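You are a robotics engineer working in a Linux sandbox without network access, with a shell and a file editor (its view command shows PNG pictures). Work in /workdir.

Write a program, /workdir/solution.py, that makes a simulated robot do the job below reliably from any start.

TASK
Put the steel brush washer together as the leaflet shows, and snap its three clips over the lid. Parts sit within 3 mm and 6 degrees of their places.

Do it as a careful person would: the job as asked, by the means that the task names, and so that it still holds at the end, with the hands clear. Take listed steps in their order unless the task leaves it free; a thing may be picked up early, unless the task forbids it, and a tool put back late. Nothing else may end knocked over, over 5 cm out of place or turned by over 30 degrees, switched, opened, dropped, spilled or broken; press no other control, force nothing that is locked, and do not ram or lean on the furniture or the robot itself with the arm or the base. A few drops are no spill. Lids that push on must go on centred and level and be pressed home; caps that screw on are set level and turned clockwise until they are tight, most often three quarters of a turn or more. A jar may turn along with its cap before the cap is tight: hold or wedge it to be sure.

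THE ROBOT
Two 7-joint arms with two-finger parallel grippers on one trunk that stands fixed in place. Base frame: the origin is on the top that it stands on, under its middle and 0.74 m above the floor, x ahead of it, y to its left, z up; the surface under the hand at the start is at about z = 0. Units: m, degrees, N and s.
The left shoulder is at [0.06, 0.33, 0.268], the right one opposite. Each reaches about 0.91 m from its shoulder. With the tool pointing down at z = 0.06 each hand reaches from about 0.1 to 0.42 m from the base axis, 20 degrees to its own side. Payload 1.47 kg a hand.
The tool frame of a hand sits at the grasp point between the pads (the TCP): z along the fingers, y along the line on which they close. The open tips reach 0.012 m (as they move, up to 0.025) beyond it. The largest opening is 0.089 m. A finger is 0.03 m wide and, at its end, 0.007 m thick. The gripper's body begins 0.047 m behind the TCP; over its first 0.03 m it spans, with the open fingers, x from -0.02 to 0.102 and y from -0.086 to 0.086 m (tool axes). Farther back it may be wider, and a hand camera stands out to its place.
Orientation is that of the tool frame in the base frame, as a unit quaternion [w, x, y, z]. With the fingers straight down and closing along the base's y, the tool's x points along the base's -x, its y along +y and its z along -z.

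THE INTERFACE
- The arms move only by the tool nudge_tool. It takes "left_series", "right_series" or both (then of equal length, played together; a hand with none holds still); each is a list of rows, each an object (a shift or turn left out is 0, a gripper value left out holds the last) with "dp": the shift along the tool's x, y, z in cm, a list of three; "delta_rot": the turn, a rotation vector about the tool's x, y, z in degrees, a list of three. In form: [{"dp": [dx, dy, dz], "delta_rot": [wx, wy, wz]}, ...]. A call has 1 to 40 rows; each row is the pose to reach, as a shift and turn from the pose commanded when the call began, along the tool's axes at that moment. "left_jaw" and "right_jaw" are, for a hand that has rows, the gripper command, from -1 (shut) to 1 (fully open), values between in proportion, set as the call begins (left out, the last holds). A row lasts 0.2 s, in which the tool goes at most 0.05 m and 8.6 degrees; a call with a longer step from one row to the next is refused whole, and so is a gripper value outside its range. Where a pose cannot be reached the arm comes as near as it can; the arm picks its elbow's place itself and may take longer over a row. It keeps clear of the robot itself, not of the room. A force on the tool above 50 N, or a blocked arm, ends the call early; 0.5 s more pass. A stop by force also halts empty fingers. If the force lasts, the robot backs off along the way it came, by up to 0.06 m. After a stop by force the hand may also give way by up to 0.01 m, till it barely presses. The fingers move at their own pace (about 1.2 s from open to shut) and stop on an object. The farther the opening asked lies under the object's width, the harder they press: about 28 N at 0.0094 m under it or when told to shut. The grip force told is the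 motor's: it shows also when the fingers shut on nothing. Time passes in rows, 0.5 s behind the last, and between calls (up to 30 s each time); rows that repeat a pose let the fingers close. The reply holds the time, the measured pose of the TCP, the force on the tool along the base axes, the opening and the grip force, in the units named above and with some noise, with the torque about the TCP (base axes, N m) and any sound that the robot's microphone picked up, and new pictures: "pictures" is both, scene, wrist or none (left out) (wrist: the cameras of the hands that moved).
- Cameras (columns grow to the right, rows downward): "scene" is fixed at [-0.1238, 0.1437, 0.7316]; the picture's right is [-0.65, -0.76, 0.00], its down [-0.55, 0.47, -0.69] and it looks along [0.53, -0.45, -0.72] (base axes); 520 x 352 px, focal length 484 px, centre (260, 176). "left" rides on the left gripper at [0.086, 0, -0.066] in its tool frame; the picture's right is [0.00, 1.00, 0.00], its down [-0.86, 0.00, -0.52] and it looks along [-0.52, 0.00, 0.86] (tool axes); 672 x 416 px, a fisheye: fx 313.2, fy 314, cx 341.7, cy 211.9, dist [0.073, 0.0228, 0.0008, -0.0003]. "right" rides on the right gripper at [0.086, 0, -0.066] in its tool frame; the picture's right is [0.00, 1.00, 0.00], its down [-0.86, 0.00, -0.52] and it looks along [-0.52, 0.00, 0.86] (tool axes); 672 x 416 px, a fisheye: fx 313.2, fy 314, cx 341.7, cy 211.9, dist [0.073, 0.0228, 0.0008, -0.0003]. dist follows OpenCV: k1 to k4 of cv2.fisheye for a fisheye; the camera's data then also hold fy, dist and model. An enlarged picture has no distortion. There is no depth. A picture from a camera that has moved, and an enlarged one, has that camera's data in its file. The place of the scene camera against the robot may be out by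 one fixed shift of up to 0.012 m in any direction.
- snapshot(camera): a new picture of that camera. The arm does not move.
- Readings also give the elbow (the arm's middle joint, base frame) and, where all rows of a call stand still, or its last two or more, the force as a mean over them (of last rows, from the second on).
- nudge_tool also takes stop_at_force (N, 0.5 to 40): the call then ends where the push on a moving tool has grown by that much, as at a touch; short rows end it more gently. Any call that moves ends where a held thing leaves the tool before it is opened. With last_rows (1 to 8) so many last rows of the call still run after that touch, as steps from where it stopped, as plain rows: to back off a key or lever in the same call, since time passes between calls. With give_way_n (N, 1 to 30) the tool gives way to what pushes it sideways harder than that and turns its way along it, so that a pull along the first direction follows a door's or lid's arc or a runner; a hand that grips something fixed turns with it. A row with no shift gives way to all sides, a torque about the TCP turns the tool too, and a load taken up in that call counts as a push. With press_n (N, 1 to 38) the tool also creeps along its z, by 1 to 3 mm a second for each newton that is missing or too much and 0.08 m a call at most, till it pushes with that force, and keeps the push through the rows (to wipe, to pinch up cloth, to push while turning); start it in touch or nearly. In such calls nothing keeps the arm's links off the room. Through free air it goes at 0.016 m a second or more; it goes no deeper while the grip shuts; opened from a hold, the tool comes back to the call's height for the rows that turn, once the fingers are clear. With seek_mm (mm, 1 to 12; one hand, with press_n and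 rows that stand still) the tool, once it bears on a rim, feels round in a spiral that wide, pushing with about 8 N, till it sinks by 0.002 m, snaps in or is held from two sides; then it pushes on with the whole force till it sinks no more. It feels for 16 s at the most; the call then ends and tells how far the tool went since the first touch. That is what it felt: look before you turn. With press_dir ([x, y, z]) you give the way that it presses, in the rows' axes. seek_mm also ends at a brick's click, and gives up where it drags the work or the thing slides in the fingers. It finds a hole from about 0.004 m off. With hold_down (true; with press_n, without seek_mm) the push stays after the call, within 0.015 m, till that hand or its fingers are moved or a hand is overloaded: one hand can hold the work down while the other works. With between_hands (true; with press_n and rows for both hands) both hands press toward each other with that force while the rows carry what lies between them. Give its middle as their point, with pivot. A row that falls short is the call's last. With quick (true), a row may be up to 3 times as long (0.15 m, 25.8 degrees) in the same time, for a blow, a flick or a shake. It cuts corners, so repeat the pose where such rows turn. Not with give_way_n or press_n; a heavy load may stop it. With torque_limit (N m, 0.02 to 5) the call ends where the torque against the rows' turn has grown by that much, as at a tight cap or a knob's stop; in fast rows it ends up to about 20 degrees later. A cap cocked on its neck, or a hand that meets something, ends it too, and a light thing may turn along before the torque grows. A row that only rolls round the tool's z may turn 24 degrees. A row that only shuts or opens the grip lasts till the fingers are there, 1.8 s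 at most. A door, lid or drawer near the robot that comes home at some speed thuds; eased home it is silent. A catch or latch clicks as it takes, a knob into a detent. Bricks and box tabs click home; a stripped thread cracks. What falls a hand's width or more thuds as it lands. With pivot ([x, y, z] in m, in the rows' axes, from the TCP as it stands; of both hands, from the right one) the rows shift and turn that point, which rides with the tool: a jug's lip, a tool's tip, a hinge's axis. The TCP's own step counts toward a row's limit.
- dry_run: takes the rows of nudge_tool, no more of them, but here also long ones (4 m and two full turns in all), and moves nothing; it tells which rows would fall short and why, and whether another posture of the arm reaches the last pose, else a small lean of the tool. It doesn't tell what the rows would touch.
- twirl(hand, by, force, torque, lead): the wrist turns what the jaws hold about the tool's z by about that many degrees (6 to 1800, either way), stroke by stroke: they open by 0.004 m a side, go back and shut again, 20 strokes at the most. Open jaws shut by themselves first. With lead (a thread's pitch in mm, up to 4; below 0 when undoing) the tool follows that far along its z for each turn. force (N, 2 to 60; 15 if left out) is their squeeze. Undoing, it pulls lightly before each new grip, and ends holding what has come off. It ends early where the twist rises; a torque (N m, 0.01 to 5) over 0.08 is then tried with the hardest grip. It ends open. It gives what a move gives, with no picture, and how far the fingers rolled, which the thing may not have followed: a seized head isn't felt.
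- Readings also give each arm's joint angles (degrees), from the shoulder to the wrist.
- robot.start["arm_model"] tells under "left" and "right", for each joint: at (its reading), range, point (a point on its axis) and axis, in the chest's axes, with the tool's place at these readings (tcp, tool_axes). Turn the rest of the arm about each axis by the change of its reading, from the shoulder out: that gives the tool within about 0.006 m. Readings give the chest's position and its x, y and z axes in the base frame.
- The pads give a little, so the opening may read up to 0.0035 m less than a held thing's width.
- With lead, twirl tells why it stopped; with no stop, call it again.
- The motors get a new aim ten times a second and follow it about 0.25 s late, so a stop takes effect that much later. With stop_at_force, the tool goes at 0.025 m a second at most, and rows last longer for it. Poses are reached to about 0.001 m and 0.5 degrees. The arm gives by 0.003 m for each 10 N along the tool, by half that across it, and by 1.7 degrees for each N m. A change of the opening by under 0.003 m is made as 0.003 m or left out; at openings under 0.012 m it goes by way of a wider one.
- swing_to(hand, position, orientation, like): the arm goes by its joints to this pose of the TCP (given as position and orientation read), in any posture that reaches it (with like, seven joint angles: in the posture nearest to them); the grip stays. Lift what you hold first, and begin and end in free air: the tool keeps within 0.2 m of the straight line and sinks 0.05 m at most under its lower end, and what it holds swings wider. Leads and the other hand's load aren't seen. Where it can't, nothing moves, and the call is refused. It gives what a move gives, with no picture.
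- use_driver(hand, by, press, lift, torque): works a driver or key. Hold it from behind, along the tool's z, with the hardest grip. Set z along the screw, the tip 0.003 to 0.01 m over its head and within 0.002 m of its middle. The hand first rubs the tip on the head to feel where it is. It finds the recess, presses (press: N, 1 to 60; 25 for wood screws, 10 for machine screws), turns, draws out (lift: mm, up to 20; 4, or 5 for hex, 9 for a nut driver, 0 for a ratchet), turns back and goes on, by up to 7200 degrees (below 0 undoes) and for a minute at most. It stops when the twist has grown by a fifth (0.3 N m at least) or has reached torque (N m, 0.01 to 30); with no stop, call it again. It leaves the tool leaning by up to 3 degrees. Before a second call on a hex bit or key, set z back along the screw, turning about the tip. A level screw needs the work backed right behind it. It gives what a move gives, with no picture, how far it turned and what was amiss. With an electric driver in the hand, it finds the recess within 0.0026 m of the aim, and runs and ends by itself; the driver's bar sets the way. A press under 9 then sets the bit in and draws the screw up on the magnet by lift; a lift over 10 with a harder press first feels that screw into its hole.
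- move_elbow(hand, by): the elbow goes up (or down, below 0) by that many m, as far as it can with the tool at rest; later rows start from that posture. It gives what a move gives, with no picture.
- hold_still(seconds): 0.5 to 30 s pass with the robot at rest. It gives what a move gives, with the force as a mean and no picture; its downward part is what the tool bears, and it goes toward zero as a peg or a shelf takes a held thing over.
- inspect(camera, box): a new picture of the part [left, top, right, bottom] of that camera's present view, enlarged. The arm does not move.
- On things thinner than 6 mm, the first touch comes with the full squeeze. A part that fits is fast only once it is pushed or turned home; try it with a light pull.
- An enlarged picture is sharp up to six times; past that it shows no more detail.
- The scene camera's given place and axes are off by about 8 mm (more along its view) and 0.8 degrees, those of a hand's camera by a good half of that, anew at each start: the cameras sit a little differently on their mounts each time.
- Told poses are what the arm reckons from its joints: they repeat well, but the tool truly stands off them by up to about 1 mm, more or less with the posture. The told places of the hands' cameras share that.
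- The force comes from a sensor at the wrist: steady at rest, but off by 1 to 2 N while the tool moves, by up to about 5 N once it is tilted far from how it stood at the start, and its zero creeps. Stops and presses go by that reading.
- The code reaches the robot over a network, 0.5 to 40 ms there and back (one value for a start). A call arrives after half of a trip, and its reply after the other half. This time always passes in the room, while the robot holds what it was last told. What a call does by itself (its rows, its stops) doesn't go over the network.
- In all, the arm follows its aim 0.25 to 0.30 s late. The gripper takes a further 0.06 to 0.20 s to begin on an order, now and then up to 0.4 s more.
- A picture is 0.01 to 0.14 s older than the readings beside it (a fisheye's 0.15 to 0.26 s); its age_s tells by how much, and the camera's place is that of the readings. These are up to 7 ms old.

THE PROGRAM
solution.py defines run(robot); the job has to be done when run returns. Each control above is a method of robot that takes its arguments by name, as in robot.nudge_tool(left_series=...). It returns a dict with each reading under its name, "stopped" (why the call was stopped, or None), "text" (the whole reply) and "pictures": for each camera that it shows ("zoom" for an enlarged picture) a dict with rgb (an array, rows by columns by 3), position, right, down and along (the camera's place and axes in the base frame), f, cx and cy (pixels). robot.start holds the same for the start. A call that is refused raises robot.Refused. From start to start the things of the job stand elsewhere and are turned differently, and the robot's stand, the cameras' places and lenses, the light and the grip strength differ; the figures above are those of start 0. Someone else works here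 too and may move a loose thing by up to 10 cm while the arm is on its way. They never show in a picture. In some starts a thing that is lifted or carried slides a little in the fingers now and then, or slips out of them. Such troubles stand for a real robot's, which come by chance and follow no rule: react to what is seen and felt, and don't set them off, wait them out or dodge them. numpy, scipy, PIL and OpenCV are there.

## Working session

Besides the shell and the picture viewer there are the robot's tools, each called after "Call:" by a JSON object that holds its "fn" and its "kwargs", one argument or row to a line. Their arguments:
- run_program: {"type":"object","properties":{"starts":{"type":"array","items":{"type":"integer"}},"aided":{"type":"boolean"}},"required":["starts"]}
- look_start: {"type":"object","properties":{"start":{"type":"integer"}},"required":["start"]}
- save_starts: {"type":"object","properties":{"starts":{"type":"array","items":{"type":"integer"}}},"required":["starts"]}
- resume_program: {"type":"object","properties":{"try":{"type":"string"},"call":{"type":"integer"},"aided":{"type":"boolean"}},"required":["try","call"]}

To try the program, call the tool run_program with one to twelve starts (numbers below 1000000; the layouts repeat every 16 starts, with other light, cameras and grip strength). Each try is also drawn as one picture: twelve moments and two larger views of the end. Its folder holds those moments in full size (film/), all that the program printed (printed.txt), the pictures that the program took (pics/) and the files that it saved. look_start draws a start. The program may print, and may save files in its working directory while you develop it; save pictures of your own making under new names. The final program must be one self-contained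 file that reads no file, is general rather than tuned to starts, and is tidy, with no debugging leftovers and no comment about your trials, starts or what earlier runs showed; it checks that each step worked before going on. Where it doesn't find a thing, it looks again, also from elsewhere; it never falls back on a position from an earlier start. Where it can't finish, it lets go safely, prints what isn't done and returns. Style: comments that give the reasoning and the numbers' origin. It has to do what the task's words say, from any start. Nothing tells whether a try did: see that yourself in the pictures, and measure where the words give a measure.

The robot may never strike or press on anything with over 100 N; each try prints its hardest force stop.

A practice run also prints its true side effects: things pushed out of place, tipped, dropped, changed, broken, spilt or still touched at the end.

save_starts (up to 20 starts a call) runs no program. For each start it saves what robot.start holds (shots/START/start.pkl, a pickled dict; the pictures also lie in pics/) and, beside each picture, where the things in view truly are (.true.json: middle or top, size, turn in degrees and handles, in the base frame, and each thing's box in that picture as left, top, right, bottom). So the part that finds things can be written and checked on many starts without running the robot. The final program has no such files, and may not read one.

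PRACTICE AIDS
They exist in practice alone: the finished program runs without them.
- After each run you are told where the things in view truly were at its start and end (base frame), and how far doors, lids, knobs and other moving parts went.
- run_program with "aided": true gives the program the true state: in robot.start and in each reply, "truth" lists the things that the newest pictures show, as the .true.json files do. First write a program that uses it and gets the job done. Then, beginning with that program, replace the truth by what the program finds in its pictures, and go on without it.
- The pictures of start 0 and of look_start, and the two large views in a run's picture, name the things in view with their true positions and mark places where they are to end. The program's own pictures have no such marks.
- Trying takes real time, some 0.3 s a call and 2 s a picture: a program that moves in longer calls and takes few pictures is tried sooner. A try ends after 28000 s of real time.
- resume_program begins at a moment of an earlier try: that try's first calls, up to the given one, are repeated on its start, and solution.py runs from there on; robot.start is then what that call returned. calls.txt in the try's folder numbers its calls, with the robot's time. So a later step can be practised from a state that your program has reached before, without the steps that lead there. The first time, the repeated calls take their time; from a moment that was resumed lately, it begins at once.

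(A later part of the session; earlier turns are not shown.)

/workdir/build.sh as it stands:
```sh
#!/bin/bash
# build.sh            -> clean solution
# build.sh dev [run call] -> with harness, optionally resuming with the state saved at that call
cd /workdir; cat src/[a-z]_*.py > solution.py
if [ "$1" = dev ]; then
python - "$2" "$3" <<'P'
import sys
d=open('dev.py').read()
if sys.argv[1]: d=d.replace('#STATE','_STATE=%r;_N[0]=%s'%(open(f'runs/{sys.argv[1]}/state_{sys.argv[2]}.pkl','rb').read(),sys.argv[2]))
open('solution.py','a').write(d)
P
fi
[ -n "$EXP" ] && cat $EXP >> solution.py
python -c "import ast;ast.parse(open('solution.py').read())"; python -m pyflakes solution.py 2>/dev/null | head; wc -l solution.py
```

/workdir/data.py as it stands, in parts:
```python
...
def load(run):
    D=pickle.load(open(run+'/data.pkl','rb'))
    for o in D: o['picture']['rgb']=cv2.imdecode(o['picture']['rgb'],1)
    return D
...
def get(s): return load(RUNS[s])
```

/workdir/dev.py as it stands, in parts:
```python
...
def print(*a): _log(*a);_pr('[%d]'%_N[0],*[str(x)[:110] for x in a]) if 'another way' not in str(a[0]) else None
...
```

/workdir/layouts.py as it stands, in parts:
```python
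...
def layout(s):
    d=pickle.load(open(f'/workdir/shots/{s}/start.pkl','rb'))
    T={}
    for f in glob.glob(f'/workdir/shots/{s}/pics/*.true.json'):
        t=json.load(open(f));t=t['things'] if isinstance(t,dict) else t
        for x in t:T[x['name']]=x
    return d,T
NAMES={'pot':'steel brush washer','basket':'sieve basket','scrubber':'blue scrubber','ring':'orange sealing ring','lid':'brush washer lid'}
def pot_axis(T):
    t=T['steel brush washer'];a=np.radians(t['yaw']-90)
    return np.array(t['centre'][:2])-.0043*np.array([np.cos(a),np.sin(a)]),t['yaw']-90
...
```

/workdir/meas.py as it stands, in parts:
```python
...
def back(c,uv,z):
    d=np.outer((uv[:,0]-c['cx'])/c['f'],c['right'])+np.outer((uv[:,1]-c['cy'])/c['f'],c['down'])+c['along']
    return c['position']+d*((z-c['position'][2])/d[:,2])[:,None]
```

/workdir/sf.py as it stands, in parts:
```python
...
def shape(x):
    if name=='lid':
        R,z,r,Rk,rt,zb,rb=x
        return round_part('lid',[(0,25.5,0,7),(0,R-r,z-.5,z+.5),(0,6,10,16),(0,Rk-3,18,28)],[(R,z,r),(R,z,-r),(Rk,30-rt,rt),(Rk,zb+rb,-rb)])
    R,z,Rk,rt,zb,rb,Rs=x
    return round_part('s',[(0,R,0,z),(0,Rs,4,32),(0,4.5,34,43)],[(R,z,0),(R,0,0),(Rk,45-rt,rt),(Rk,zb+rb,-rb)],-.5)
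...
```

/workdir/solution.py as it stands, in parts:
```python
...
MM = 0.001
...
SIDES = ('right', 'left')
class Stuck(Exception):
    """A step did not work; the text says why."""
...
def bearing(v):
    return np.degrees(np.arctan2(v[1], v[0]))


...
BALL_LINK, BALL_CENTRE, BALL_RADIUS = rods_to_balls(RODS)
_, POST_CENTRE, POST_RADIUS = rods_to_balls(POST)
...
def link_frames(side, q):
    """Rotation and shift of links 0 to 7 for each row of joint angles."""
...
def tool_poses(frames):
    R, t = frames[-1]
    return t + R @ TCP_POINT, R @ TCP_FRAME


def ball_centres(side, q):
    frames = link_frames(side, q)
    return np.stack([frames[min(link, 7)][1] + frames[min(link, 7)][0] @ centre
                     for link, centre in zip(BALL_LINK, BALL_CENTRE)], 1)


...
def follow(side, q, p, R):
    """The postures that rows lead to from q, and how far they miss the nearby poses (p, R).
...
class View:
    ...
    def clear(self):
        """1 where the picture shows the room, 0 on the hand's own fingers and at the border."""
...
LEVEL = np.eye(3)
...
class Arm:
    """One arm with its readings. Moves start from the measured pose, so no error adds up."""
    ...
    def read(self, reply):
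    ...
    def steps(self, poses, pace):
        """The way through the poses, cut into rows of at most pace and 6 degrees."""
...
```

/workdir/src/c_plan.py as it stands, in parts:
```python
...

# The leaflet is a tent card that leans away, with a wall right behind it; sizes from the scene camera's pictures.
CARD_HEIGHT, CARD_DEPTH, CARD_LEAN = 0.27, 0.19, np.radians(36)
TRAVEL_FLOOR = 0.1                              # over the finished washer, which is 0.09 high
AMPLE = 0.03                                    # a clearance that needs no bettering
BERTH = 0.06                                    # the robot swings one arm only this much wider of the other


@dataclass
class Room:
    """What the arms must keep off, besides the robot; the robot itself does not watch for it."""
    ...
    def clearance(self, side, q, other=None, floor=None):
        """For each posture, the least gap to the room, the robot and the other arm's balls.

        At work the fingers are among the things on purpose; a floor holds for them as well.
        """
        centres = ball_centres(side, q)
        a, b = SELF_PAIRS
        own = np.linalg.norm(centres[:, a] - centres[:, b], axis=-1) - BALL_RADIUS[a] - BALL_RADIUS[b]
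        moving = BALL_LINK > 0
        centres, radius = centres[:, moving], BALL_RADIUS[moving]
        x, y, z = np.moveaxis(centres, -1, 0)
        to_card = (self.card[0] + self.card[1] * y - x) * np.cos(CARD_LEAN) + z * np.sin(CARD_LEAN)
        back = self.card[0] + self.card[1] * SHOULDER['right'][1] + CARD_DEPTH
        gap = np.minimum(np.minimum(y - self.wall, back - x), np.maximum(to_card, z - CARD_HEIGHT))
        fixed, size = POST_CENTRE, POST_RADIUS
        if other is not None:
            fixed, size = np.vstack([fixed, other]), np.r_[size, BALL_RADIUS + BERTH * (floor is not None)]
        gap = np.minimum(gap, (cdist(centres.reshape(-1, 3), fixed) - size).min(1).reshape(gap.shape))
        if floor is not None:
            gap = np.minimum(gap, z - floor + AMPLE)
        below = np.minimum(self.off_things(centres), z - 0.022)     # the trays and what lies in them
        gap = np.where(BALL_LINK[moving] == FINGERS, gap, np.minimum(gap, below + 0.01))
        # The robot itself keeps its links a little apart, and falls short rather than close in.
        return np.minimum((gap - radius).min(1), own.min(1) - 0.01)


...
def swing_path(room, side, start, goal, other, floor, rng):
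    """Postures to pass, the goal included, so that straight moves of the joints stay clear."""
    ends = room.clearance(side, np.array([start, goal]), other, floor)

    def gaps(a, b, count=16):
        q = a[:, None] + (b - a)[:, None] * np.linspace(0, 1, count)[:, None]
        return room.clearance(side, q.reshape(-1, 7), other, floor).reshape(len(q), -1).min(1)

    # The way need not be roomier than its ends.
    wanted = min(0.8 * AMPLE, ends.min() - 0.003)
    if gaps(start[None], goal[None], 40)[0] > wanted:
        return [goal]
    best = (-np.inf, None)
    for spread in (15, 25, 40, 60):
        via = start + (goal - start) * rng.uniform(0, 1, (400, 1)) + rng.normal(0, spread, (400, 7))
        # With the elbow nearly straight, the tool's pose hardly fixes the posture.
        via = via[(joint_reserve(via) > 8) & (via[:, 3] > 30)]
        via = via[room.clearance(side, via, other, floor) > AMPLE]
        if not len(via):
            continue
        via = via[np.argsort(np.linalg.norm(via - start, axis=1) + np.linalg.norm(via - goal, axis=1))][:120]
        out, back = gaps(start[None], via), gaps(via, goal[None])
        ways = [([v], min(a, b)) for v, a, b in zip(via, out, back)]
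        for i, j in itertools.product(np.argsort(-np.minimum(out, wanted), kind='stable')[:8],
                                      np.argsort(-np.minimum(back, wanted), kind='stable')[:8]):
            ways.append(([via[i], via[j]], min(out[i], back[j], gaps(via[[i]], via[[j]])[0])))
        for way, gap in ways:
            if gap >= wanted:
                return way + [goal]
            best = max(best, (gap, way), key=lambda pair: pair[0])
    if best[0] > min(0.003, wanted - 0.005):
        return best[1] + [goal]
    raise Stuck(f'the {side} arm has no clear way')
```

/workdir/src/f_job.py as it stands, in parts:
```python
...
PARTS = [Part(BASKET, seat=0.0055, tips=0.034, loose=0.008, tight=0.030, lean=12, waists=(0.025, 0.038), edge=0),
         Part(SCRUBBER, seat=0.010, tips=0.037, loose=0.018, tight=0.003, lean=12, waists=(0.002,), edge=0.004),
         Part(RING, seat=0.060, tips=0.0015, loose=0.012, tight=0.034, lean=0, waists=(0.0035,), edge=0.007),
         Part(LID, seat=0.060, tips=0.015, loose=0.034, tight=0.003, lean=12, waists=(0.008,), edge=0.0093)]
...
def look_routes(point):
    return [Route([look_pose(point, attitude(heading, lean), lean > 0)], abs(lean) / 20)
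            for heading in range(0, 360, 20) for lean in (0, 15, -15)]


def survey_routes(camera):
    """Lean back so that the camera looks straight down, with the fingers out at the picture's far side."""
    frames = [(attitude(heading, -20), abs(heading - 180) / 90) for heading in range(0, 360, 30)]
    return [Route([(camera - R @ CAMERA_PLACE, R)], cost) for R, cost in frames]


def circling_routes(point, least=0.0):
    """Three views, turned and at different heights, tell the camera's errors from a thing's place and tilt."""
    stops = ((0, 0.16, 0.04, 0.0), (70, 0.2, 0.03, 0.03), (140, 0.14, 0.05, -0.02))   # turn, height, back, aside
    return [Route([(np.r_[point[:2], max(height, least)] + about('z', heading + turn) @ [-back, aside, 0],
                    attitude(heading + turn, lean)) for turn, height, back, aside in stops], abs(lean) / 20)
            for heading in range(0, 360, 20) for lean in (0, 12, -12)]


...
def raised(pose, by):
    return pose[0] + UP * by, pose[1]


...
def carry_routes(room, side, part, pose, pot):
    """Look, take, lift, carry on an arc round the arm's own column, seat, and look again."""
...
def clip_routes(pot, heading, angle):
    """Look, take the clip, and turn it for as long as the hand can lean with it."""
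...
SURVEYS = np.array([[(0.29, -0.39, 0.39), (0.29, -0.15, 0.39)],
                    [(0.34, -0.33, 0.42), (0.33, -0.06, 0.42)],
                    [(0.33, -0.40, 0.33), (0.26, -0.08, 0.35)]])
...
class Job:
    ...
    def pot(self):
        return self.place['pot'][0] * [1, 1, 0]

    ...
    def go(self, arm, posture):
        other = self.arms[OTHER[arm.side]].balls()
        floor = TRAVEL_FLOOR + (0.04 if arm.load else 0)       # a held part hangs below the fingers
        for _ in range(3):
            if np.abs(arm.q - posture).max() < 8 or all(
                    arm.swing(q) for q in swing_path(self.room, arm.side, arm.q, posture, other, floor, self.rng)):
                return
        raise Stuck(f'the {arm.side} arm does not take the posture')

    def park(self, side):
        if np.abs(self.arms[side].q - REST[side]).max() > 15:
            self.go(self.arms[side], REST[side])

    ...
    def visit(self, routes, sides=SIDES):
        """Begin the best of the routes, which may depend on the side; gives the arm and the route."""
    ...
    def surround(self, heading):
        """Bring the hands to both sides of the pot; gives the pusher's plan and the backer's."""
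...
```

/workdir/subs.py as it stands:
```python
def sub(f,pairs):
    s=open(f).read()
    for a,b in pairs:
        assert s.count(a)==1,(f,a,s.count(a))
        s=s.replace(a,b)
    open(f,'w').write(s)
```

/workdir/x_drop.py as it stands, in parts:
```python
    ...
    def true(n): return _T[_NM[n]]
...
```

View /workdir/tmp_leaf.png

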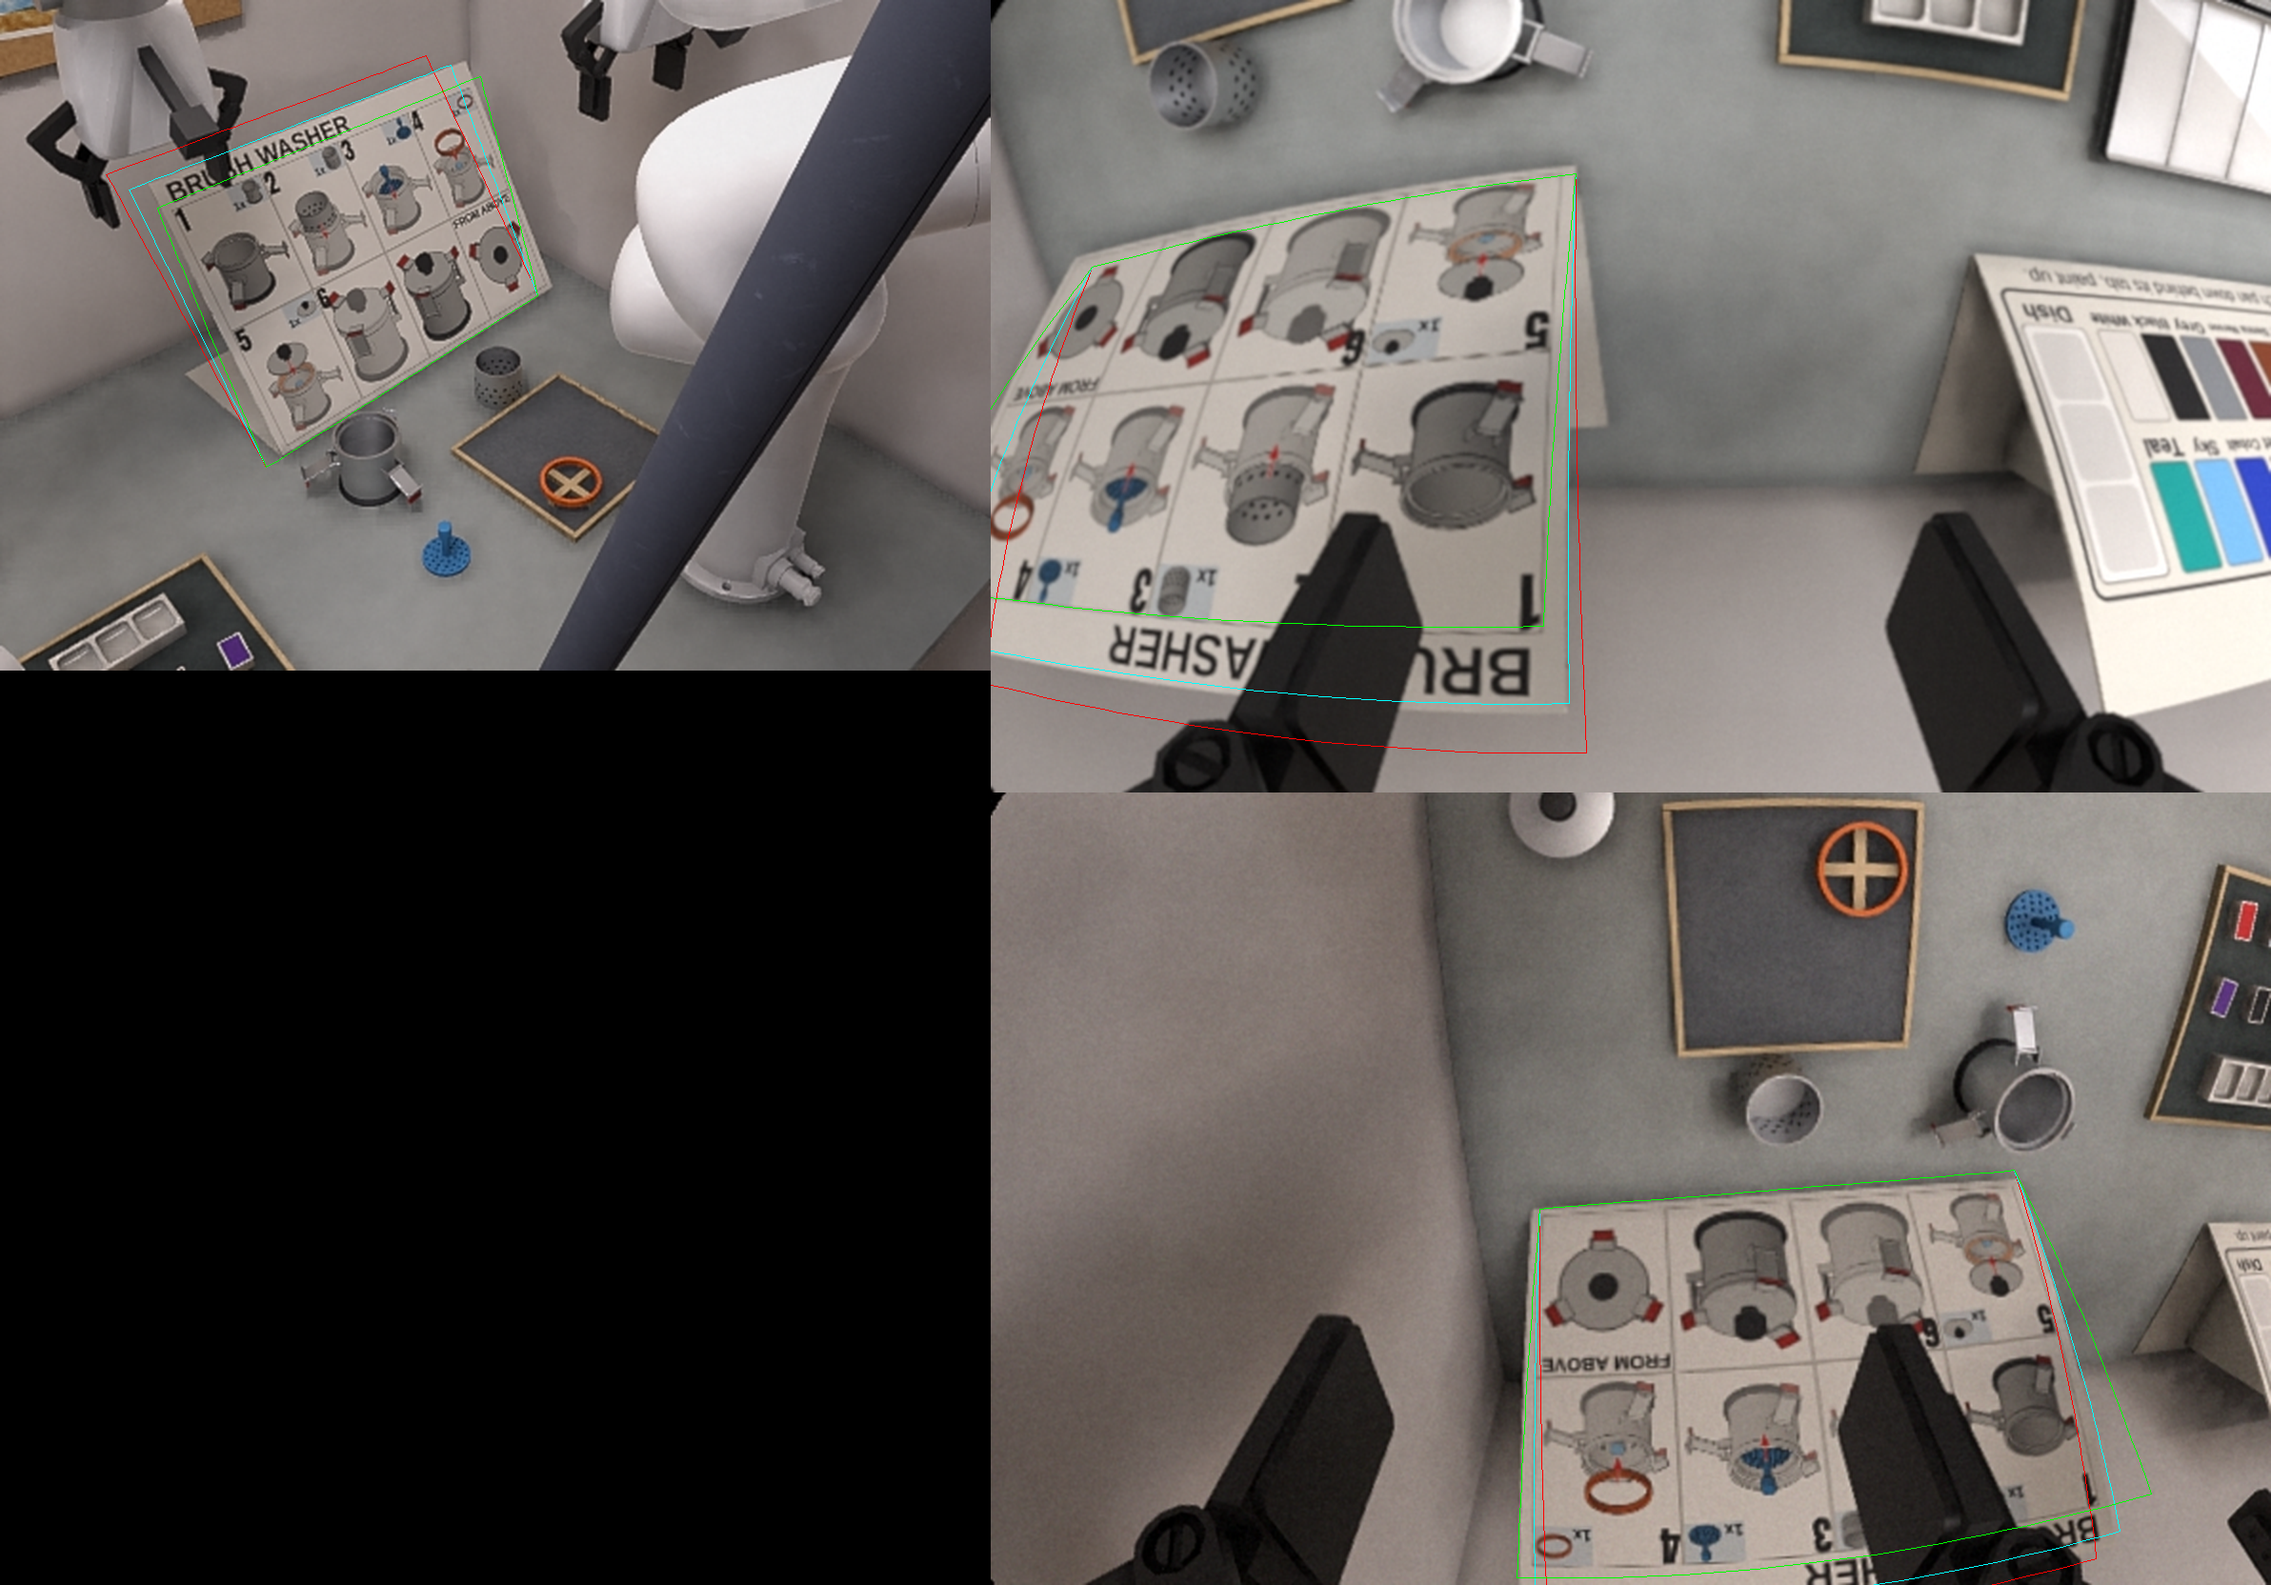

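```bash
cd /workdir && export OMP_NUM_THREADS=1 OPENBLAS_NUM_THREADS=1; python - <<'E'
import json, numpy as np, cv2, glob
from scipy.ndimage import map_coordinates
def proj(j,P):
    v=np.array(P)-j['position']; c=np.stack([v@j['right'],v@j['down'],v@j['along']],-1)
    if 'dist' in j:
        K=np.array([[j.get('fx',j.get('f')),0,j['cx']],[0,j['fy'],j['cy']],[0,0,1]])
        return cv2.fisheye.projectPoints(c[None].astype(float),np.zeros(3),np.zeros(3),K,np.array(j['dist']))[0][0]
    return np.array([j['cx'],j['cy']])+j['f']*c[:,:2]/c[:,2:]
for s in range(16):
    T=json.load(open(f'shots/{s}/pics/000_scene.true.json')); T=T if isinstance(T,list) else T['things']
    L=[t for t in T if 'leaflet' in t['name']][0]
    a=np.radians(L['yaw']+90); nn=np.array([np.cos(a),np.sin(a),0]); t=np.array([-nn[1],nn[0],0]); b=np.r_[L['centre'][:2],0]-.0965*nn
    row=[]
    for n in('000_scene','000_left'):
        j=json.load(open(f'shots/{s}/pics/{n}.json')); im=cv2.imread(f'shots/{s}/pics/{n}.png').astype(float).mean(2)
        ds=np.arange(.12,.21,.001); sc=[]
        for d in ds:
            v=[]
            for e in(-.004,.004):
                P=b+np.linspace(-.2,.2,80)[:,None]*t+(d+e)*nn+[0,0,.265]; uv=proj(j,P); v.append(map_coordinates(im,uv.T[::-1],order=1,cval=np.nan))
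            sc.append(np.nanmedian(v[0]-v[1]) if np.isfinite(v[0]-v[1]).sum()>10 else -99)
        row.append('%.3f(%.0f)'%(ds[np.argmax(sc)],max(sc)))
    print(s,L['centre'],L['size'],L['yaw'],row)
E
ls bak; grep -n "HAND, " bak/src_035/b_kin.py; for f in bak/*.py; do echo $f; grep -n "(HAND, (-" $f; done; cat t_clipplan.py; cat t_sq.py; cat t_leaf.py; cat vlib.py | head -40
```

```text
0 [0.553, -0.275, 0.133] [0.42, 0.193, 0.265] -85.0 ['0.157(35)', '0.143(27)']
1 [0.614, -0.365, 0.133] [0.42, 0.193, 0.265] -90.0 ['0.166(58)', '0.127(24)']
2 [0.626, -0.266, 0.133] [0.42, 0.193, 0.265] -89.0 ['0.170(53)', '0.120(-99)']
3 [0.564, -0.353, 0.133] [0.42, 0.193, 0.265] -90.0 ['0.182(55)', '0.165(63)']
4 [0.602, -0.265, 0.133] [0.42, 0.193, 0.265] -91.0 ['0.141(65)', '0.159(33)']
5 [0.606, -0.236, 0.133] [0.42, 0.193, 0.265] -84.0 ['0.154(34)', '0.147(36)']
6 [0.614, -0.201, 0.133] [0.42, 0.193, 0.265] -86.0 ['0.154(53)', '0.120(-99)']
solution_034_clean.py
solution_035_clean.py
solution_037_clean.py
src_025
src_031
src_032
src_034
src_035
src_037
17:HAND, FINGERS = 8, 9
26:    (HAND, (0, -.012, -.11), (0, .012, -.11), .04), (HAND, (0, -.046, -.06), (0, .046, -.06), .02),
27:    (HAND, (-.052, 0, -.088), (-.052, 0, -.112), .024),
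28:    (HAND, (.05, 0, -.088), (.07, 0, -.085), .014), (HAND, (.092, 0, -.085), (.092, 0, -.075), .022),
bak/solution_034_clean.py
150:    (HAND, (-.04, 0, -.088), (-.04, 0, -.112), .018),
bak/solution_035_clean.py
150:    (HAND, (-.052, 0, -.088), (-.052, 0, -.112), .024),
bak/solution_037_clean.py
150:    (HAND, (-.052, 0, -.088), (-.052, 0, -.112), .024),
from vlib import *
exec(open('src/e_arm.py').read());exec(open('src/f_job.py').read())
from layouts import layout
for s in map(int,sys.argv[1:]):
    d,T=layout(s);pot,h0=pot_axis(T);pot=np.r_[pot,0];L=T.get('brush washer leaflet',dict(centre=[max(pot[0]+.196,.56),pot[1]-.1],yaw=-86));sl=-np.tan(np.radians(L['yaw']+90))
    wall=T['large pan tray']['centre'][1]-.697 if 'large pan tray' in T else -.5
    room=Room(wall,np.array([L['centre'][0]-.0965-sl*L['centre'][1],sl]));room.things=[(*pot[:2],r,t) for _,r,_,t in washer(PARTS).bands]
    H=[bearing(np.array(T[k]['pivot'])-pot) for k in T if 'clip' in k][0];out=[]
    for h in H+np.arange(3)*120:
        r=[]
        for a in (115.,80.,45.):
            P=sorted([p for side in SIDES for p in plans(room,side,clip_routes(pot,h,a),REST[side],resting(OTHER[side]))[:1]],key=lambda p:p.cost)
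            r.append('%s%.1f/%.0f'%(P[0].side[0],P[0].cost,P[0].gap*1e3) if P else 'NONE')
        out.append('%4.0f '%((h+180)%360-180)+' '.join(r))
    print(s,(pot[:2]*1e3).round(),'|'.join(out),flush=True)
from vlib import *
exec(open('src/e_arm.py').read());exec(open('src/f_job.py').read())
from layouts import layout
for s in map(int,sys.argv[1:]):
    d,T=layout(s);pot,h0=pot_axis(T);pot=np.r_[pot,0];L=T.get('brush washer leaflet',dict(centre=[max(pot[0]+.196,.56),pot[1]-.1],yaw=-86));sl=-np.tan(np.radians(L['yaw']+90))
    J=Job.__new__(Job);J.room=Room(T['large pan tray']['centre'][1]-.697 if 'large pan tray' in T else -.5,np.array([L['centre'][0]-.0965-sl*L['centre'][1],sl]))
    J.inside=list(PARTS);J.place={'pot':(pot,LEVEL)};J.arms={k:types.SimpleNamespace(q=REST[k]) for k in SIDES}
    H=[bearing(np.array(T[k]['pivot'])-pot) for k in T if 'clip' in k][0];out=[];t0=time.time()
    for h in H+np.arange(3)*120:
        P=J.squeeze_plans(h)
        if not P: out.append('%4.0f NONE'%h);continue
        a,b=P[0];g=[(cdist(ball_centres(a.side,a.joints)[k],ball_centres(b.side,b.joints)[k])-BALL_RADIUS[:,None]-BALL_RADIUS).min()*1e3 for k in range(4)]
        out.append('%4.0f n%d %s%.1f/%.1f gaps %s'%((h+180)%360-180,len(P),a.side[0],a.cost,b.cost,np.round(g).astype(int)))
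    print(s,'|'.join(out),'%.0fs'%(time.time()-t0),flush=True)
import pickle,sys,glob
for run in sys.argv[1:]:
    V=pickle.load(open(glob.glob(f'runs/{run}*/views.pkl')[0],'rb'));last=None
    for o in V:
        t=o['truth'].get('brush washer leaflet');c=t and (t['centre'],t['yaw'])
        if c!=last: print(run,o['n'],o['side'],c)
        last=c
import sys,time,types
exec(''.join(open(f'/workdir/src/{n}.py').read() for n in ('a_geom','b_kin','c_plan','d_see')))
import data
from layouts import NAMES,pot_axis
SH=dict(pot=POT,basket=BASKET,scrubber=SCRUBBER,ring=RING,lid=LID)
def mk(o,mount=None): return View(o['picture'],types.SimpleNamespace(pose=o['tool'],opening=o['opening'],mount=mount))
def true_foot(T,n):
    if n=='pot':
        P=[T[k]['pivot'][:2] for k in T if 'clip' in k]
        return np.r_[np.mean(P,0) if len(P)==3 else pot_axis(T)[0],0]
    t=T[NAMES[n]];return np.r_[t['centre'][:2],t['centre'][2]-SH[n].bands[:,3].max()/2]
def draw(v,items,size=None):
    im=v.rgb.copy();im[v.clear<.5]=im[v.clear<.5]//2+np.array([0,60,0],np.uint8)
    for sh,pose in items:
        p,t,_=sh.outline(pose,v)
        if not len(p): continue
        W=pose[0]+p@pose[1].T;f=v.match(W,t@pose[1].T,.5*MM)[2]
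        for u,k in zip(v.project(W),f): cv2.circle(im,tuple((u*16).astype(int)),16,(0,255,0) if k else (255,0,0),-1,cv2.LINE_AA,4)
    return cv2.resize(im,size,interpolation=cv2.INTER_AREA) if size else im
import pickle,glob
def views(run):
    V=pickle.load(open(sorted(glob.glob(f'/workdir/runs/{run}*/views.pkl'))[0],'rb'))
    for o in V: o['picture']['rgb']=cv2.imdecode(o['picture']['rgb'],1)
    return {o['n']:o for o in V}Traceback (most recent call last):
  File "<stdin>", line 11, in <module>
IndexError: list index out of range
```

```bash
cd /workdir && export OMP_NUM_THREADS=1 OPENBLAS_NUM_THREADS=1 && sed -n 255,275p src/f_job.py; (timeout 500 python t_clipplan.py 0 13 9 1 2 4 5 7 8 10 11 12 14 15 > before_clip.txt &) ; timeout 500 python t_sq.py 0 13 9 1 2 4 5 7 8 10 11 12 14 15 > before_sq.txt; sleep 5; cat before_clip.txt before_sq.txt
```

```text
    def park(self, side):
        if np.abs(self.arms[side].q - REST[side]).max() > 15:
            self.go(self.arms[side], REST[side])

    def begin(self, plan):
        """Bring the arm to the start of a plan, and tell if the robot can follow the rest."""
        arm, self.begun[plan.side] = self.arms[plan.side], plan.joints[0]
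        self.go(arm, plan.joints[0])
        arm.move(plan.route.poses[0])
        return len(plan.route.poses) == 1 or arm.can_follow(plan.route.poses[1:])

    def shun(self):
        """Make later plans differ from those that were under way."""
        self.room.shunned += self.begun.items()
        self.begun = {}

    def visit(self, routes, sides=SIDES):
        """Begin the best of the routes, which may depend on the side; gives the arm and the route."""
        self.furnish()
        self.begun, found = {}, []
0 [ 351. -126.]   66 l0.2/28 l0.2/45 l0.2/57|-174 l0.2/29 l0.2/46 l0.2/57| -54 l0.2/28 r0.2/34 l0.2/57
13 [ 402. -124.]  117 r0.2/28 r0.2/45 r0.2/57|-123 r0.2/29 r0.2/46 r0.2/54|  -3 l1.3/20 l0.9/27 l0.2/30
9 [ 347. -102.]   -3 l0.2/28 l0.2/45 l0.2/57| 117 r0.2/28 r0.2/36 r0.2/36|-123 l0.2/29 l0.2/46 l0.2/57
1 [ 301. -241.]   47 l0.2/28 l0.2/45 l0.2/57| 167 l0.2/29 l0.2/46 l0.2/57| -73 r0.4/29 r0.4/34 r0.4/44
2 [292. -60.]   45 l0.2/28 l0.2/45 l0.2/57| 165 r0.3/28 r0.2/33 l0.2/48| -75 l0.3/28 l0.3/46 l0.2/57
4 [ 287. -122.]   54 l0.2/28 l0.2/45 l0.2/57| 174 l0.2/29 l0.2/46 l0.2/57| -66 l0.2/28 l0.2/45 l0.2/57
5 [321. -64.]  -30 l0.1/28 l0.1/45 l0.1/57|  90 r0.2/28 r0.2/45 r0.2/57|-150 l0.2/29 l0.2/46 l0.2/57
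7 [ 317. -167.]    5 l0.2/28 l0.2/38 l0.2/57| 125 r0.2/28 r0.2/45 l0.2/57|-115 l0.2/29 l0.2/46 l0.2/57
8 [ 202. -104.]   29 l0.2/28 l0.2/45 l0.2/57| 149 l1.5/20 l1.0/27 l0.3/37| -91 l0.3/29 l0.3/46 l0.3/57
10 [288. -81.]   47 l0.2/28 l0.2/45 l0.2/57| 167 r0.2/28 r0.2/45 l0.2/50| -73 r0.2/29 r0.2/46 r0.2/57
11 [258. -87.]   66 l0.2/28 l0.2/45 l0.2/57|-174 l0.2/29 l0.2/45 l0.2/57| -54 l0.2/28 l0.2/45 l0.2/57
12 [ 254. -185.]   31 l0.2/28 l0.2/45 l0.2/57| 151 l0.2/29 l0.2/42 l0.2/57| -89 l0.3/29 l0.3/46 l0.3/57
14 [409. -85.]   55 r0.2/28 r0.2/45 r0.2/57| 175 l0.1/29 l0.1/46 l0.1/57| -65 r0.2/29 r0.2/46 r0.2/46
15 [ 400. -102.]  -19 l0.2/28 l0.1/34 l0.1/57| 101 r0.2/28 r0.2/45 r0.2/57|-139 l0.2/29 l0.2/46 l0.2/57
0   66 n100 l0.2/0.4 gaps [150  34  34  -1]|-174 n191 l0.2/0.1 gaps [100  34  34  -1]| -54 n101 r0.1/0.2 gaps [187  34  34  -1] 31s
13  117 n100 l0.2/0.1 gaps [250  34  34  -1]|-123 n100 r0.4/0.2 gaps [100  34  34  -1]|  -3 n169 r0.3/0.3 gaps [116  34  34  -1] 29s
9   -3 n160 r0.1/0.2 gaps [113  34  34  -1]| 117 n100 l0.2/0.2 gaps [130  34  34  -1]|-123 n100 r0.5/0.2 gaps [100  34  34  -1] 31s
1   47 n101 l0.2/0.5 gaps [100  34  34  -1]| 167 n89 r0.5/1.2 gaps [90 25 25 -8]| -73 n100 r0.2/0.2 gaps [110  34  34  -1] 25s
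2   45 n121 r0.2/0.2 gaps [87 34 34 -1]| 165 n200 l0.2/0.1 gaps [100  34  34  -1]| -75 n100 r0.3/0.2 gaps [150  34  34  -1] 30s
4   54 n104 l0.2/0.5 gaps [100  34  34  -1]| 174 n200 l0.2/0.1 gaps [100  34  34  -1]| -66 n100 r0.2/0.2 gaps [130  34  34  -1] 31s
5  -30 n148 r0.1/0.2 gaps [100  34  34  -1]|  90 n100 l0.1/0.4 gaps [200  34  34  -1]|-150 n194 l0.2/0.2 gaps [100  34  34  -1] 31s
7    5 n176 r0.1/0.2 gaps [100  34  34  -1]| 125 n100 l0.2/0.2 gaps [127  34  34  -1]|-115 n100 r0.4/0.1 gaps [150  34  34  -1] 30s
8   29 n133 r0.2/0.4 gaps [ 89  24  24 -11]| 149 n193 l0.3/0.2 gaps [94 34 34 -1]| -91 n100 r0.5/0.2 gaps [100  34  34  -1] 32s
10   47 n117 r0.2/0.2 gaps [86 34 34 -1]| 167 n200 l0.2/0.1 gaps [100  34  34  -1]| -73 n100 r0.2/0.2 gaps [150  34  34  -1] 30s
11   66 n109 l0.2/0.4 gaps [150  34  34  -1]|-174 n185 l0.2/0.1 gaps [100  34  34  -1]| -54 n111 r0.2/0.2 gaps [103  34  34  -1] 30s
12   31 n100 l0.2/0.8 gaps [150  34  34  -1]| 151 n161 l0.3/0.2 gaps [87 27 34 -1]| -89 n100 r0.4/0.2 gaps [185  34  34  -1] 29s
14   55 n100 l0.2/0.3 gaps [100  34  34  -1]| 175 n200 l0.2/0.2 gaps [101  34  34  -1]| -65 n100 r0.1/0.2 gaps [250  34  34  -1] 29s
15  -19 n148 r0.1/0.2 gaps [100  34  34  -1]| 101 n100 l0.1/0.2 gaps [223  34  34  -1]|-139 n132 r0.3/0.2 gaps [150  34  34  -1] 29s
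```

```bash
cd /workdir && export OMP_NUM_THREADS=1 OPENBLAS_NUM_THREADS=1 && cat subs.py; cat t_snap.py; cat layouts.py; cat t_right.py
```

```text
def sub(f,pairs):
    s=open(f).read()
    for a,b in pairs:
        assert s.count(a)==1,(f,a,s.count(a))
        s=s.replace(a,b)
    open(f,'w').write(s)
import sys,time,types
exec(''.join(open(f'src/{n}.py').read() for n in ('a_geom','b_kin','c_plan','d_see','e_arm','f_job')))
from layouts import *
np.set_printoptions(precision=0,suppress=True,linewidth=200)
def true_room(T):
    wall=T['large pan tray']['centre'][1]-.697
    L=T.get('brush washer leaflet')
    if L is None: return Room(wall,np.array([.50,0]))
    a=np.radians(L['yaw']+90);c=np.array(L['centre'][:2])-.0965*np.array([np.cos(a),np.sin(a)]);k=-np.tan(a)
    return Room(wall,np.array([c[0]-k*c[1],k]))
def job(s):
    d,T=layout(s);j=Job(types.SimpleNamespace(start=d));j.room=true_room(T);c,yaw=pot_axis(T)
    j.place={n:(np.r_[T[NAMES[n]]['centre'][:2],max(T[NAMES[n]]['foot_top_z'][0],0)],LEVEL) for n in NAMES};j.place['pot']=(np.r_[c,0],LEVEL)
    for k,a in j.arms.items(): a.q=REST[k].copy()
    return j,yaw
if __name__=='__main__':
  for s in map(int,sys.argv[2:]):
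    j,yaw=job(s);t=time.time();o=[]
    if 'p' in sys.argv[1]:
      for part in PARTS:
        j.furnish();f=[]
        for side in SIDES: f+=plans(j.room,side,carry_routes(side,part,j.place[part.shape.name],j.pot),REST[side],ball_centres(OTHER[side],REST[OTHER[side]][None])[0])[:1]
        b=min(f,key=lambda p:p.cost,default=None);o.append(f'{part.shape.name[0]}:'+(f'{b.side[0]} {b.cost:.1f} g{b.gap*1e3:.0f}' if b else 'NONE'));j.inside.append(part)
    j.inside=list(PARTS)
    if 's' in sys.argv[1]:
      for k in range(3):
        P=j.squeeze_plans(yaw+120*k)
        if not P: o.append('NONE');continue
        a,b=P[0];g=[j.room.clearance(b.side,b.joints[[i]],ball_centres(a.side,a.joints)[i])[0]*1e3 for i in(0,2)]
        o.append(f'| {a.side[0]} {a.cost:.1f}+{b.cost:.1f} {a.route.choice[1:]}{b.route.choice[1:]} g{g[0]:.0f}/{g[1]:.0f}')
    print(s,*o,'%.0fs'%(time.time()-t),flush=True)
import pickle,json,glob,numpy as np
def layout(s):
    d=pickle.load(open(f'/workdir/shots/{s}/start.pkl','rb'))
    T={}
    for f in glob.glob(f'/workdir/shots/{s}/pics/*.true.json'):
        t=json.load(open(f));t=t['things'] if isinstance(t,dict) else t
        for x in t:T[x['name']]=x
    return d,T
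NAMES={'pot':'steel brush washer','basket':'sieve basket','scrubber':'blue scrubber','ring':'orange sealing ring','lid':'brush washer lid'}
def pot_axis(T):
    t=T['steel brush washer'];a=np.radians(t['yaw']-90)
    return np.array(t['centre'][:2])-.0043*np.array([np.cos(a),np.sin(a)]),t['yaw']-90
if __name__=='__main__':
  for s in range(16):
    d,T=layout(s)
    g=lambda n:[round(a,3) for a in T[n]['centre'][:2]] if n in T else None
    P=[T[k]['pivot'][:2] for k in T if 'clip' in k]
    print(s,*[(k[0],g(n)) for k,n in NAMES.items()],'leaf',g('brush washer leaflet'),T.get('brush washer leaflet',{}).get('yaw'),'pan',g('large pan tray'),(np.mean(P,0)-pot_axis(T)[0]).round(4) if len(P)==3 else '')
  print(d.keys()); print(d['pictures']['left'].keys())
from vlib import *
exec(open('src/e_arm.py').read());exec(open('src/f_job.py').read())
np.set_printoptions(precision=0,suppress=True,linewidth=200)
rng=np.random.default_rng(0);pot=np.array([.3,-.12,0])
room=Room(-.6,np.array([.5,0.]));room.things=[(*pot[:2],r,t) for _,r,_,t in POT.bands]+[(*(pot+r*slant(h))[:2],.011,.046) for h in (0,120,240) for r in (.045,.06)]
for part,t,z,d in((PARTS[3],140,0,.12),(PARTS[3],180,0,.12),(PARTS[1],114,0,.12),(PARTS[0],90,0,.12),(PARTS[0],180,0,.12),(PARTS[0],43,.04,.005),(PARTS[2],50,.039,.027),(PARTS[2],61,0,.055),(PARTS[3],55,0,.055)):
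  for k in range(2):
    h=rng.uniform(0,360) if d!=.055 else 60+120*k
    F=about('z',h if d<.1 else rng.uniform(0,360))@about('y',t);c=pot+slant(h)*d
    pose=np.r_[(c-F@part.shape.middle)[:2],z+part.shape.depth(F)],F
    t0=time.time();R=rescue_routes(room,part,pose);t1=time.time()
    out=[]
    for side in SIDES:
        P=plans(room,side,R,REST[side],resting(OTHER[side]))
        if P:
            po=P[0].route.poses;grip=compose(inverse(po[2]),pose);w=P[0].route.choice[0]
            Q=plans(room,side,landing_routes(part.shape,grip,w,[np.array([.42,-.2,0]),np.array([.25,-.27,0]),np.array([.19,-.1,0])]),P[0].joints[-1],resting(OTHER[side]))
            out.append('%s c%.1f gap %.0f w%.0f lean %.0f'%(side[0],P[0].cost,P[0].gap*1e3,w*1e3,180-tilt(po[2][1]))+(' / %.0f gap %.0f left %.0f'%(180-tilt(Q[0].route.poses[1][1]),Q[0].gap*1e3,tilt(compose(Q[0].route.poses[1],grip)[1])) if Q else ' none'))
    print(part.shape.name,t,len(R),'%.1f %.1f s'%(t1-t0,time.time()-t1),out,flush=True)
```

```bash
cd /workdir && export OMP_NUM_THREADS=1 OPENBLAS_NUM_THREADS=1 && python - <<'E'
from subs import sub
sub('src/c_plan.py',[
("""# The leaflet is a tent card that leans away, with a wall right behind it; sizes from the scene camera's pictures.
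CARD_HEIGHT, CARD_DEPTH, CARD_LEAN = 0.27, 0.19, np.radians(36)
""","""# The leaflet is a card that leans away on a flat foot, with a wall right behind that; sizes from the pictures.
CARD_HEIGHT, CARD_DEPTH, CARD_LEAN = 0.27, 0.19, np.radians(30)
"""),
("""BERTH = 0.06                                    # the robot swings one arm only this much wider of the other
""","""BERTH = 0.06                                    # the robot swings one arm only this much wider of the other
STRAY = 0.015                                   # a swing's way is the robot's own, and may lie so far off the plan
"""),
("""        At work the fingers are among the things on purpose; a floor holds for them as well.
""","""        At work the fingers are among the things on purpose. A swing is given a floor, which holds for them as well.
"""),
("""        fixed, size = POST_CENTRE, POST_RADIUS
""","""        if floor is not None:
            gap = np.minimum(gap, z - floor + AMPLE) - STRAY
        fixed, size = POST_CENTRE, POST_RADIUS
"""),
("""        if floor is not None:
            gap = np.minimum(gap, z - floor + AMPLE)
        below""","""        below"""),
("""    ends = room.clearance(side, np.array([start, goal]), other, floor)

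    def gaps(a, b, count=16):
        q = a[:, None] + (b - a)[:, None] * np.linspace(0, 1, count)[:, None]
        return room.clearance(side, q.reshape(-1, 7), other, floor).reshape(len(q), -1).min(1)

    # The way need not be roomier than its ends.
    wanted = min(0.8 * AMPLE, ends.min() - 0.003)
    if gaps(start[None], goal[None], 40)[0] > wanted:
        return [goal]
    best = (-np.inf, None)
""","""    ends = np.array([start, goal])
    at_ends = room.clearance(side, ends, other, floor)

    def spare(a, b, wanted=0.8 * AMPLE, count=20):
        \"\"\"The least clearance beyond the wanted one, for each move from a to b.\"\"\"
        q = (a[:, None] + (b - a)[:, None] * np.linspace(0, 1, count)[:, None]).reshape(-1, 7)
        # From a cramped end the way can only get roomier little by little, by 0.3 mm a degree.
        wanted = np.minimum(wanted, (at_ends - 0.003 + 0.3 * MM * cdist(q, ends, 'chebyshev')).min(1))
        return (room.clearance(side, q, other, floor) - wanted).reshape(-1, count).min(1)

    best = (spare(start[None], goal[None], count=40)[0], [])
"""),
("""    for spread in (15, 25, 40, 60):
        via =""","""    for spread in (15, 25, 40, 60):
        if best[0] > 0:
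            break
        via ="""),
("""        out, back = gaps(start[None], via), gaps(via, goal[None])
        ways = [([v], min(a, b)) for v, a, b in zip(via, out, back)]
        for i, j in itertools.product(np.argsort(-np.minimum(out, wanted), kind='stable')[:8],
                                      np.argsort(-np.minimum(back, wanted), kind='stable')[:8]):
            ways.append(([via[i], via[j]], min(out[i], back[j], gaps(via[[i]], via[[j]])[0])))
        for way, gap in ways:
            if gap >= wanted:
                return way + [goal]
            best = max(best, (gap, way), key=lambda pair: pair[0])
    if best[0] > min(0.003, wanted - 0.005):
        return best[1] + [goal]
    raise Stuck(f'the {side} arm has no clear way')
""","""        out, back = spare(start[None], via), spare(via, goal[None])
        ways = [(min(a, b), [v]) for v, a, b in zip(via, out, back)]
        for i, j in itertools.product(*(np.argsort(-np.minimum(leg, 0), kind='stable')[:8] for leg in (out, back))):
            ways.append((min(out[i], back[j], spare(via[[i]], via[[j]])[0]), [via[i], via[j]]))
        # Of the ways that have all the room wanted, the first is the shortest.
        best = max(best, *ways, key=lambda way: min(way[0], 1e-6))
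    stops = np.array([start, *best[1], goal])
    if spare(stops[:-1], stops[1:], 0.008, 40).min() < -0.005:
        raise Stuck(f'the {side} arm has no clear way')
    return stops[1:]
"""),
])
sub('src/f_job.py',[
("""        for _ in range(3):
            if np.abs(arm.q - posture).max() < 8 or all(
                    arm.swing(q) for q in swing_path(self.room, arm.side, arm.q, posture, other, floor, self.rng)):
                return
""","""        for _ in range(3):
            if np.abs(arm.q - posture).max() < 8:
                return
            if arm.opening > 0.02 and not arm.load:
                arm.jaws(0.012)                                 # open fingers stand out further than the plan allows
            if all(arm.swing(q) for q in swing_path(self.room, arm.side, arm.q, posture, other, floor, self.rng)):
                return
"""),
])
E
./build.sh; awk 'length>120' solution.py
cat > t_mock.py <<'E'
# kinematic walk through a whole job: counts failed ways, measures true gaps of swings to leaflet and walls
import sys,time,types
SRC=sys.argv[1]
exec(''.join(open(f'{SRC}/{n}.py').read() for n in ('a_geom','b_kin','c_plan','d_see','e_arm','f_job')))
from layouts import *
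def true_room(T,pot):
    wall=T['large pan tray']['centre'][1]-.697 if 'large pan tray' in T else -.5
    L=T.get('brush washer leaflet',dict(centre=[max(pot[0]+.196,.56),pot[1]-.1],yaw=-86))
    a=np.radians(L['yaw']+90);c=np.array(L['centre'][:2])-.0965*np.array([np.cos(a),np.sin(a)]);k=-np.tan(a)
    return Room(wall,np.array([c[0]-k*c[1],k]))
S=dict()
def note(side,q,key):
    c=ball_centres(side,q);x,y,z=np.moveaxis(c,-1,0);r=J.room;l=np.radians(30)
    g=np.maximum((r.card[0]+r.card[1]*y-x)*np.cos(l)+z*np.sin(l),z-.265)-BALL_RADIUS
    S[key+'card']=min(S.get(key+'card',9),g[:,BALL_LINK>0].min())
    if key=='sw_':
        S['sw_wall']=min(S.get('sw_wall',9),(y-r.wall-BALL_RADIUS)[:,BALL_LINK>0].min());S['sw_z']=min(S.get('sw_z',9),(z-BALL_RADIUS)[:,BALL_LINK>1].min())
def setq(a,q):
    a.q=np.array(q);(a.p,),(a.R,)=tool_poses(link_frames(a.side,a.q[None]))
def swing(a,goal):
    note(a.side,np.linspace(a.q,goal,40),'sw_');S['deg']=S.get('deg',0)+np.abs(goal-a.q).max()/1e3;setq(a,goal);return True
def move(a,*poses,**k):
    for p,R in a.steps(poses,.03):
        setq(a,follow(a.side,a.q[None],p[None],R[None])[0][0]);note(a.side,a.q[None],'mv_')
Arm.swing=swing;Arm.move=move;Arm.can_follow=lambda *a:True
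def jaws(a,o): a.opening=o
Arm.jaws=jaws
_p=print;msgs=[]
def print(*a): msgs.append(a[0])
for s in map(int,sys.argv[2:]):
    S.clear();msgs.clear();t=time.time()
    d,T=layout(s);J=Job(types.SimpleNamespace(start=d));c,yaw=pot_axis(T);J.room=true_room(T,c)
    H=[bearing(np.array(T[k]['pivot'])-np.r_[c,0]) for k in T if 'clip' in k][0];J.clips=(H+np.arange(3)*120,J.clips[1])
    J.place={n:(np.r_[T[NAMES[n]]['centre'][:2],max(T[NAMES[n]]['foot_top_z'][0],0)],LEVEL) for n in NAMES if NAMES[n] in T};J.place['pot']=(np.r_[c,0],LEVEL)
    def do(name,routes,sides=SIDES):
        try: a,r=J.visit(routes,sides);a.move(*r.poses)
        except Stuck as e: msgs.append(f'FAIL {name} {e}')
    def survey():
        for cam in SURVEYS[0]: do('survey',survey_routes(cam),['right'])
    survey();do('look',look_routes(J.pot))
    for side in SIDES: do('cal',circling_routes(J.pot),[side])
    for part in PARTS:
        if part.shape.name in J.place:
            survey();do(part.shape.name,lambda side:carry_routes(J.room,side,part,J.place[part.shape.name],J.pot))
        J.inside.append(part)
    for h in J.clips[0]:
        for a in(115.,80.,45.): do('clip',clip_routes(J.pot,h,a))
    for h in J.clips[0]:
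        try:
            for p in J.surround(h): a=J.arms[p.side];a.move(*p.route.poses[1:3]);a.move(raised(a.pose,.05),p.route.poses[0])
        except Stuck as e: msgs.append(f'FAIL snap {e}')
        do('look',look_routes(J.pot))
    for side in SIDES:
        try: J.park(side)
        except Stuck as e: msgs.append(f'FAIL park {e}')
    _p(s,{k:round(v*1e3) for k,v in sorted(S.items())},'other ways',sum('another' in m for m in msgs),[m for m in msgs if 'FAIL' in m],'%.0fs'%(time.time()-t),flush=True)
E
(python t_mock.py bak/src_037 0 13 3 6 8 1 > mock_old.txt 2>&1 &); timeout 570 python t_mock.py src 0 13 3 6 8 1 > mock_new.txt 2>&1; cat mock_old.txt; echo; cat mock_new.txt
```

```text
1826 solution.py
0 {'deg': 3361, 'mv_card': 16, 'sw_card': 8, 'sw_wall': 30, 'sw_z': 114} other ways 0 [] 87s
13 {'deg': 2361, 'mv_card': 10, 'sw_card': 24, 'sw_wall': 33, 'sw_z': 114} other ways 0 [] 80s
3 {'deg': 5293, 'mv_card': 74, 'sw_card': 14, 'sw_wall': 26, 'sw_z': 106} other ways 1 [] 81s
6 {'deg': 2993, 'mv_card': 80, 'sw_card': 98, 'sw_wall': 25, 'sw_z': 96} other ways 0 [] 85s
8 {'deg': 3658, 'mv_card': 13, 'sw_card': 35, 'sw_wall': 21, 'sw_z': 104} other ways 0 [] 85s
1 {'deg': 3448, 'mv_card': 51, 'sw_card': 22, 'sw_wall': 29, 'sw_z': 88} other ways 1 [] 67s

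0 {'deg': 2986, 'mv_card': 22, 'sw_card': 40, 'sw_wall': 30, 'sw_z': 114} other ways 1 [] 88s
13 {'deg': 2589, 'mv_card': 11, 'sw_card': 41, 'sw_wall': 33, 'sw_z': 114} other ways 0 [] 80s
3 {'deg': 5224, 'mv_card': 74, 'sw_card': 43, 'sw_wall': 29, 'sw_z': 114} other ways 1 [] 84s
6 {'deg': 3021, 'mv_card': 80, 'sw_card': 121, 'sw_wall': 29, 'sw_z': 92} other ways 0 [] 89s
8 {'deg': 3311, 'mv_card': 47, 'sw_card': 50, 'sw_wall': 33, 'sw_z': 114} other ways 1 [] 94s
1 {'deg': 3541, 'mv_card': 51, 'sw_card': 49, 'sw_wall': 29, 'sw_z': 88} other ways 2 [] 69s
```

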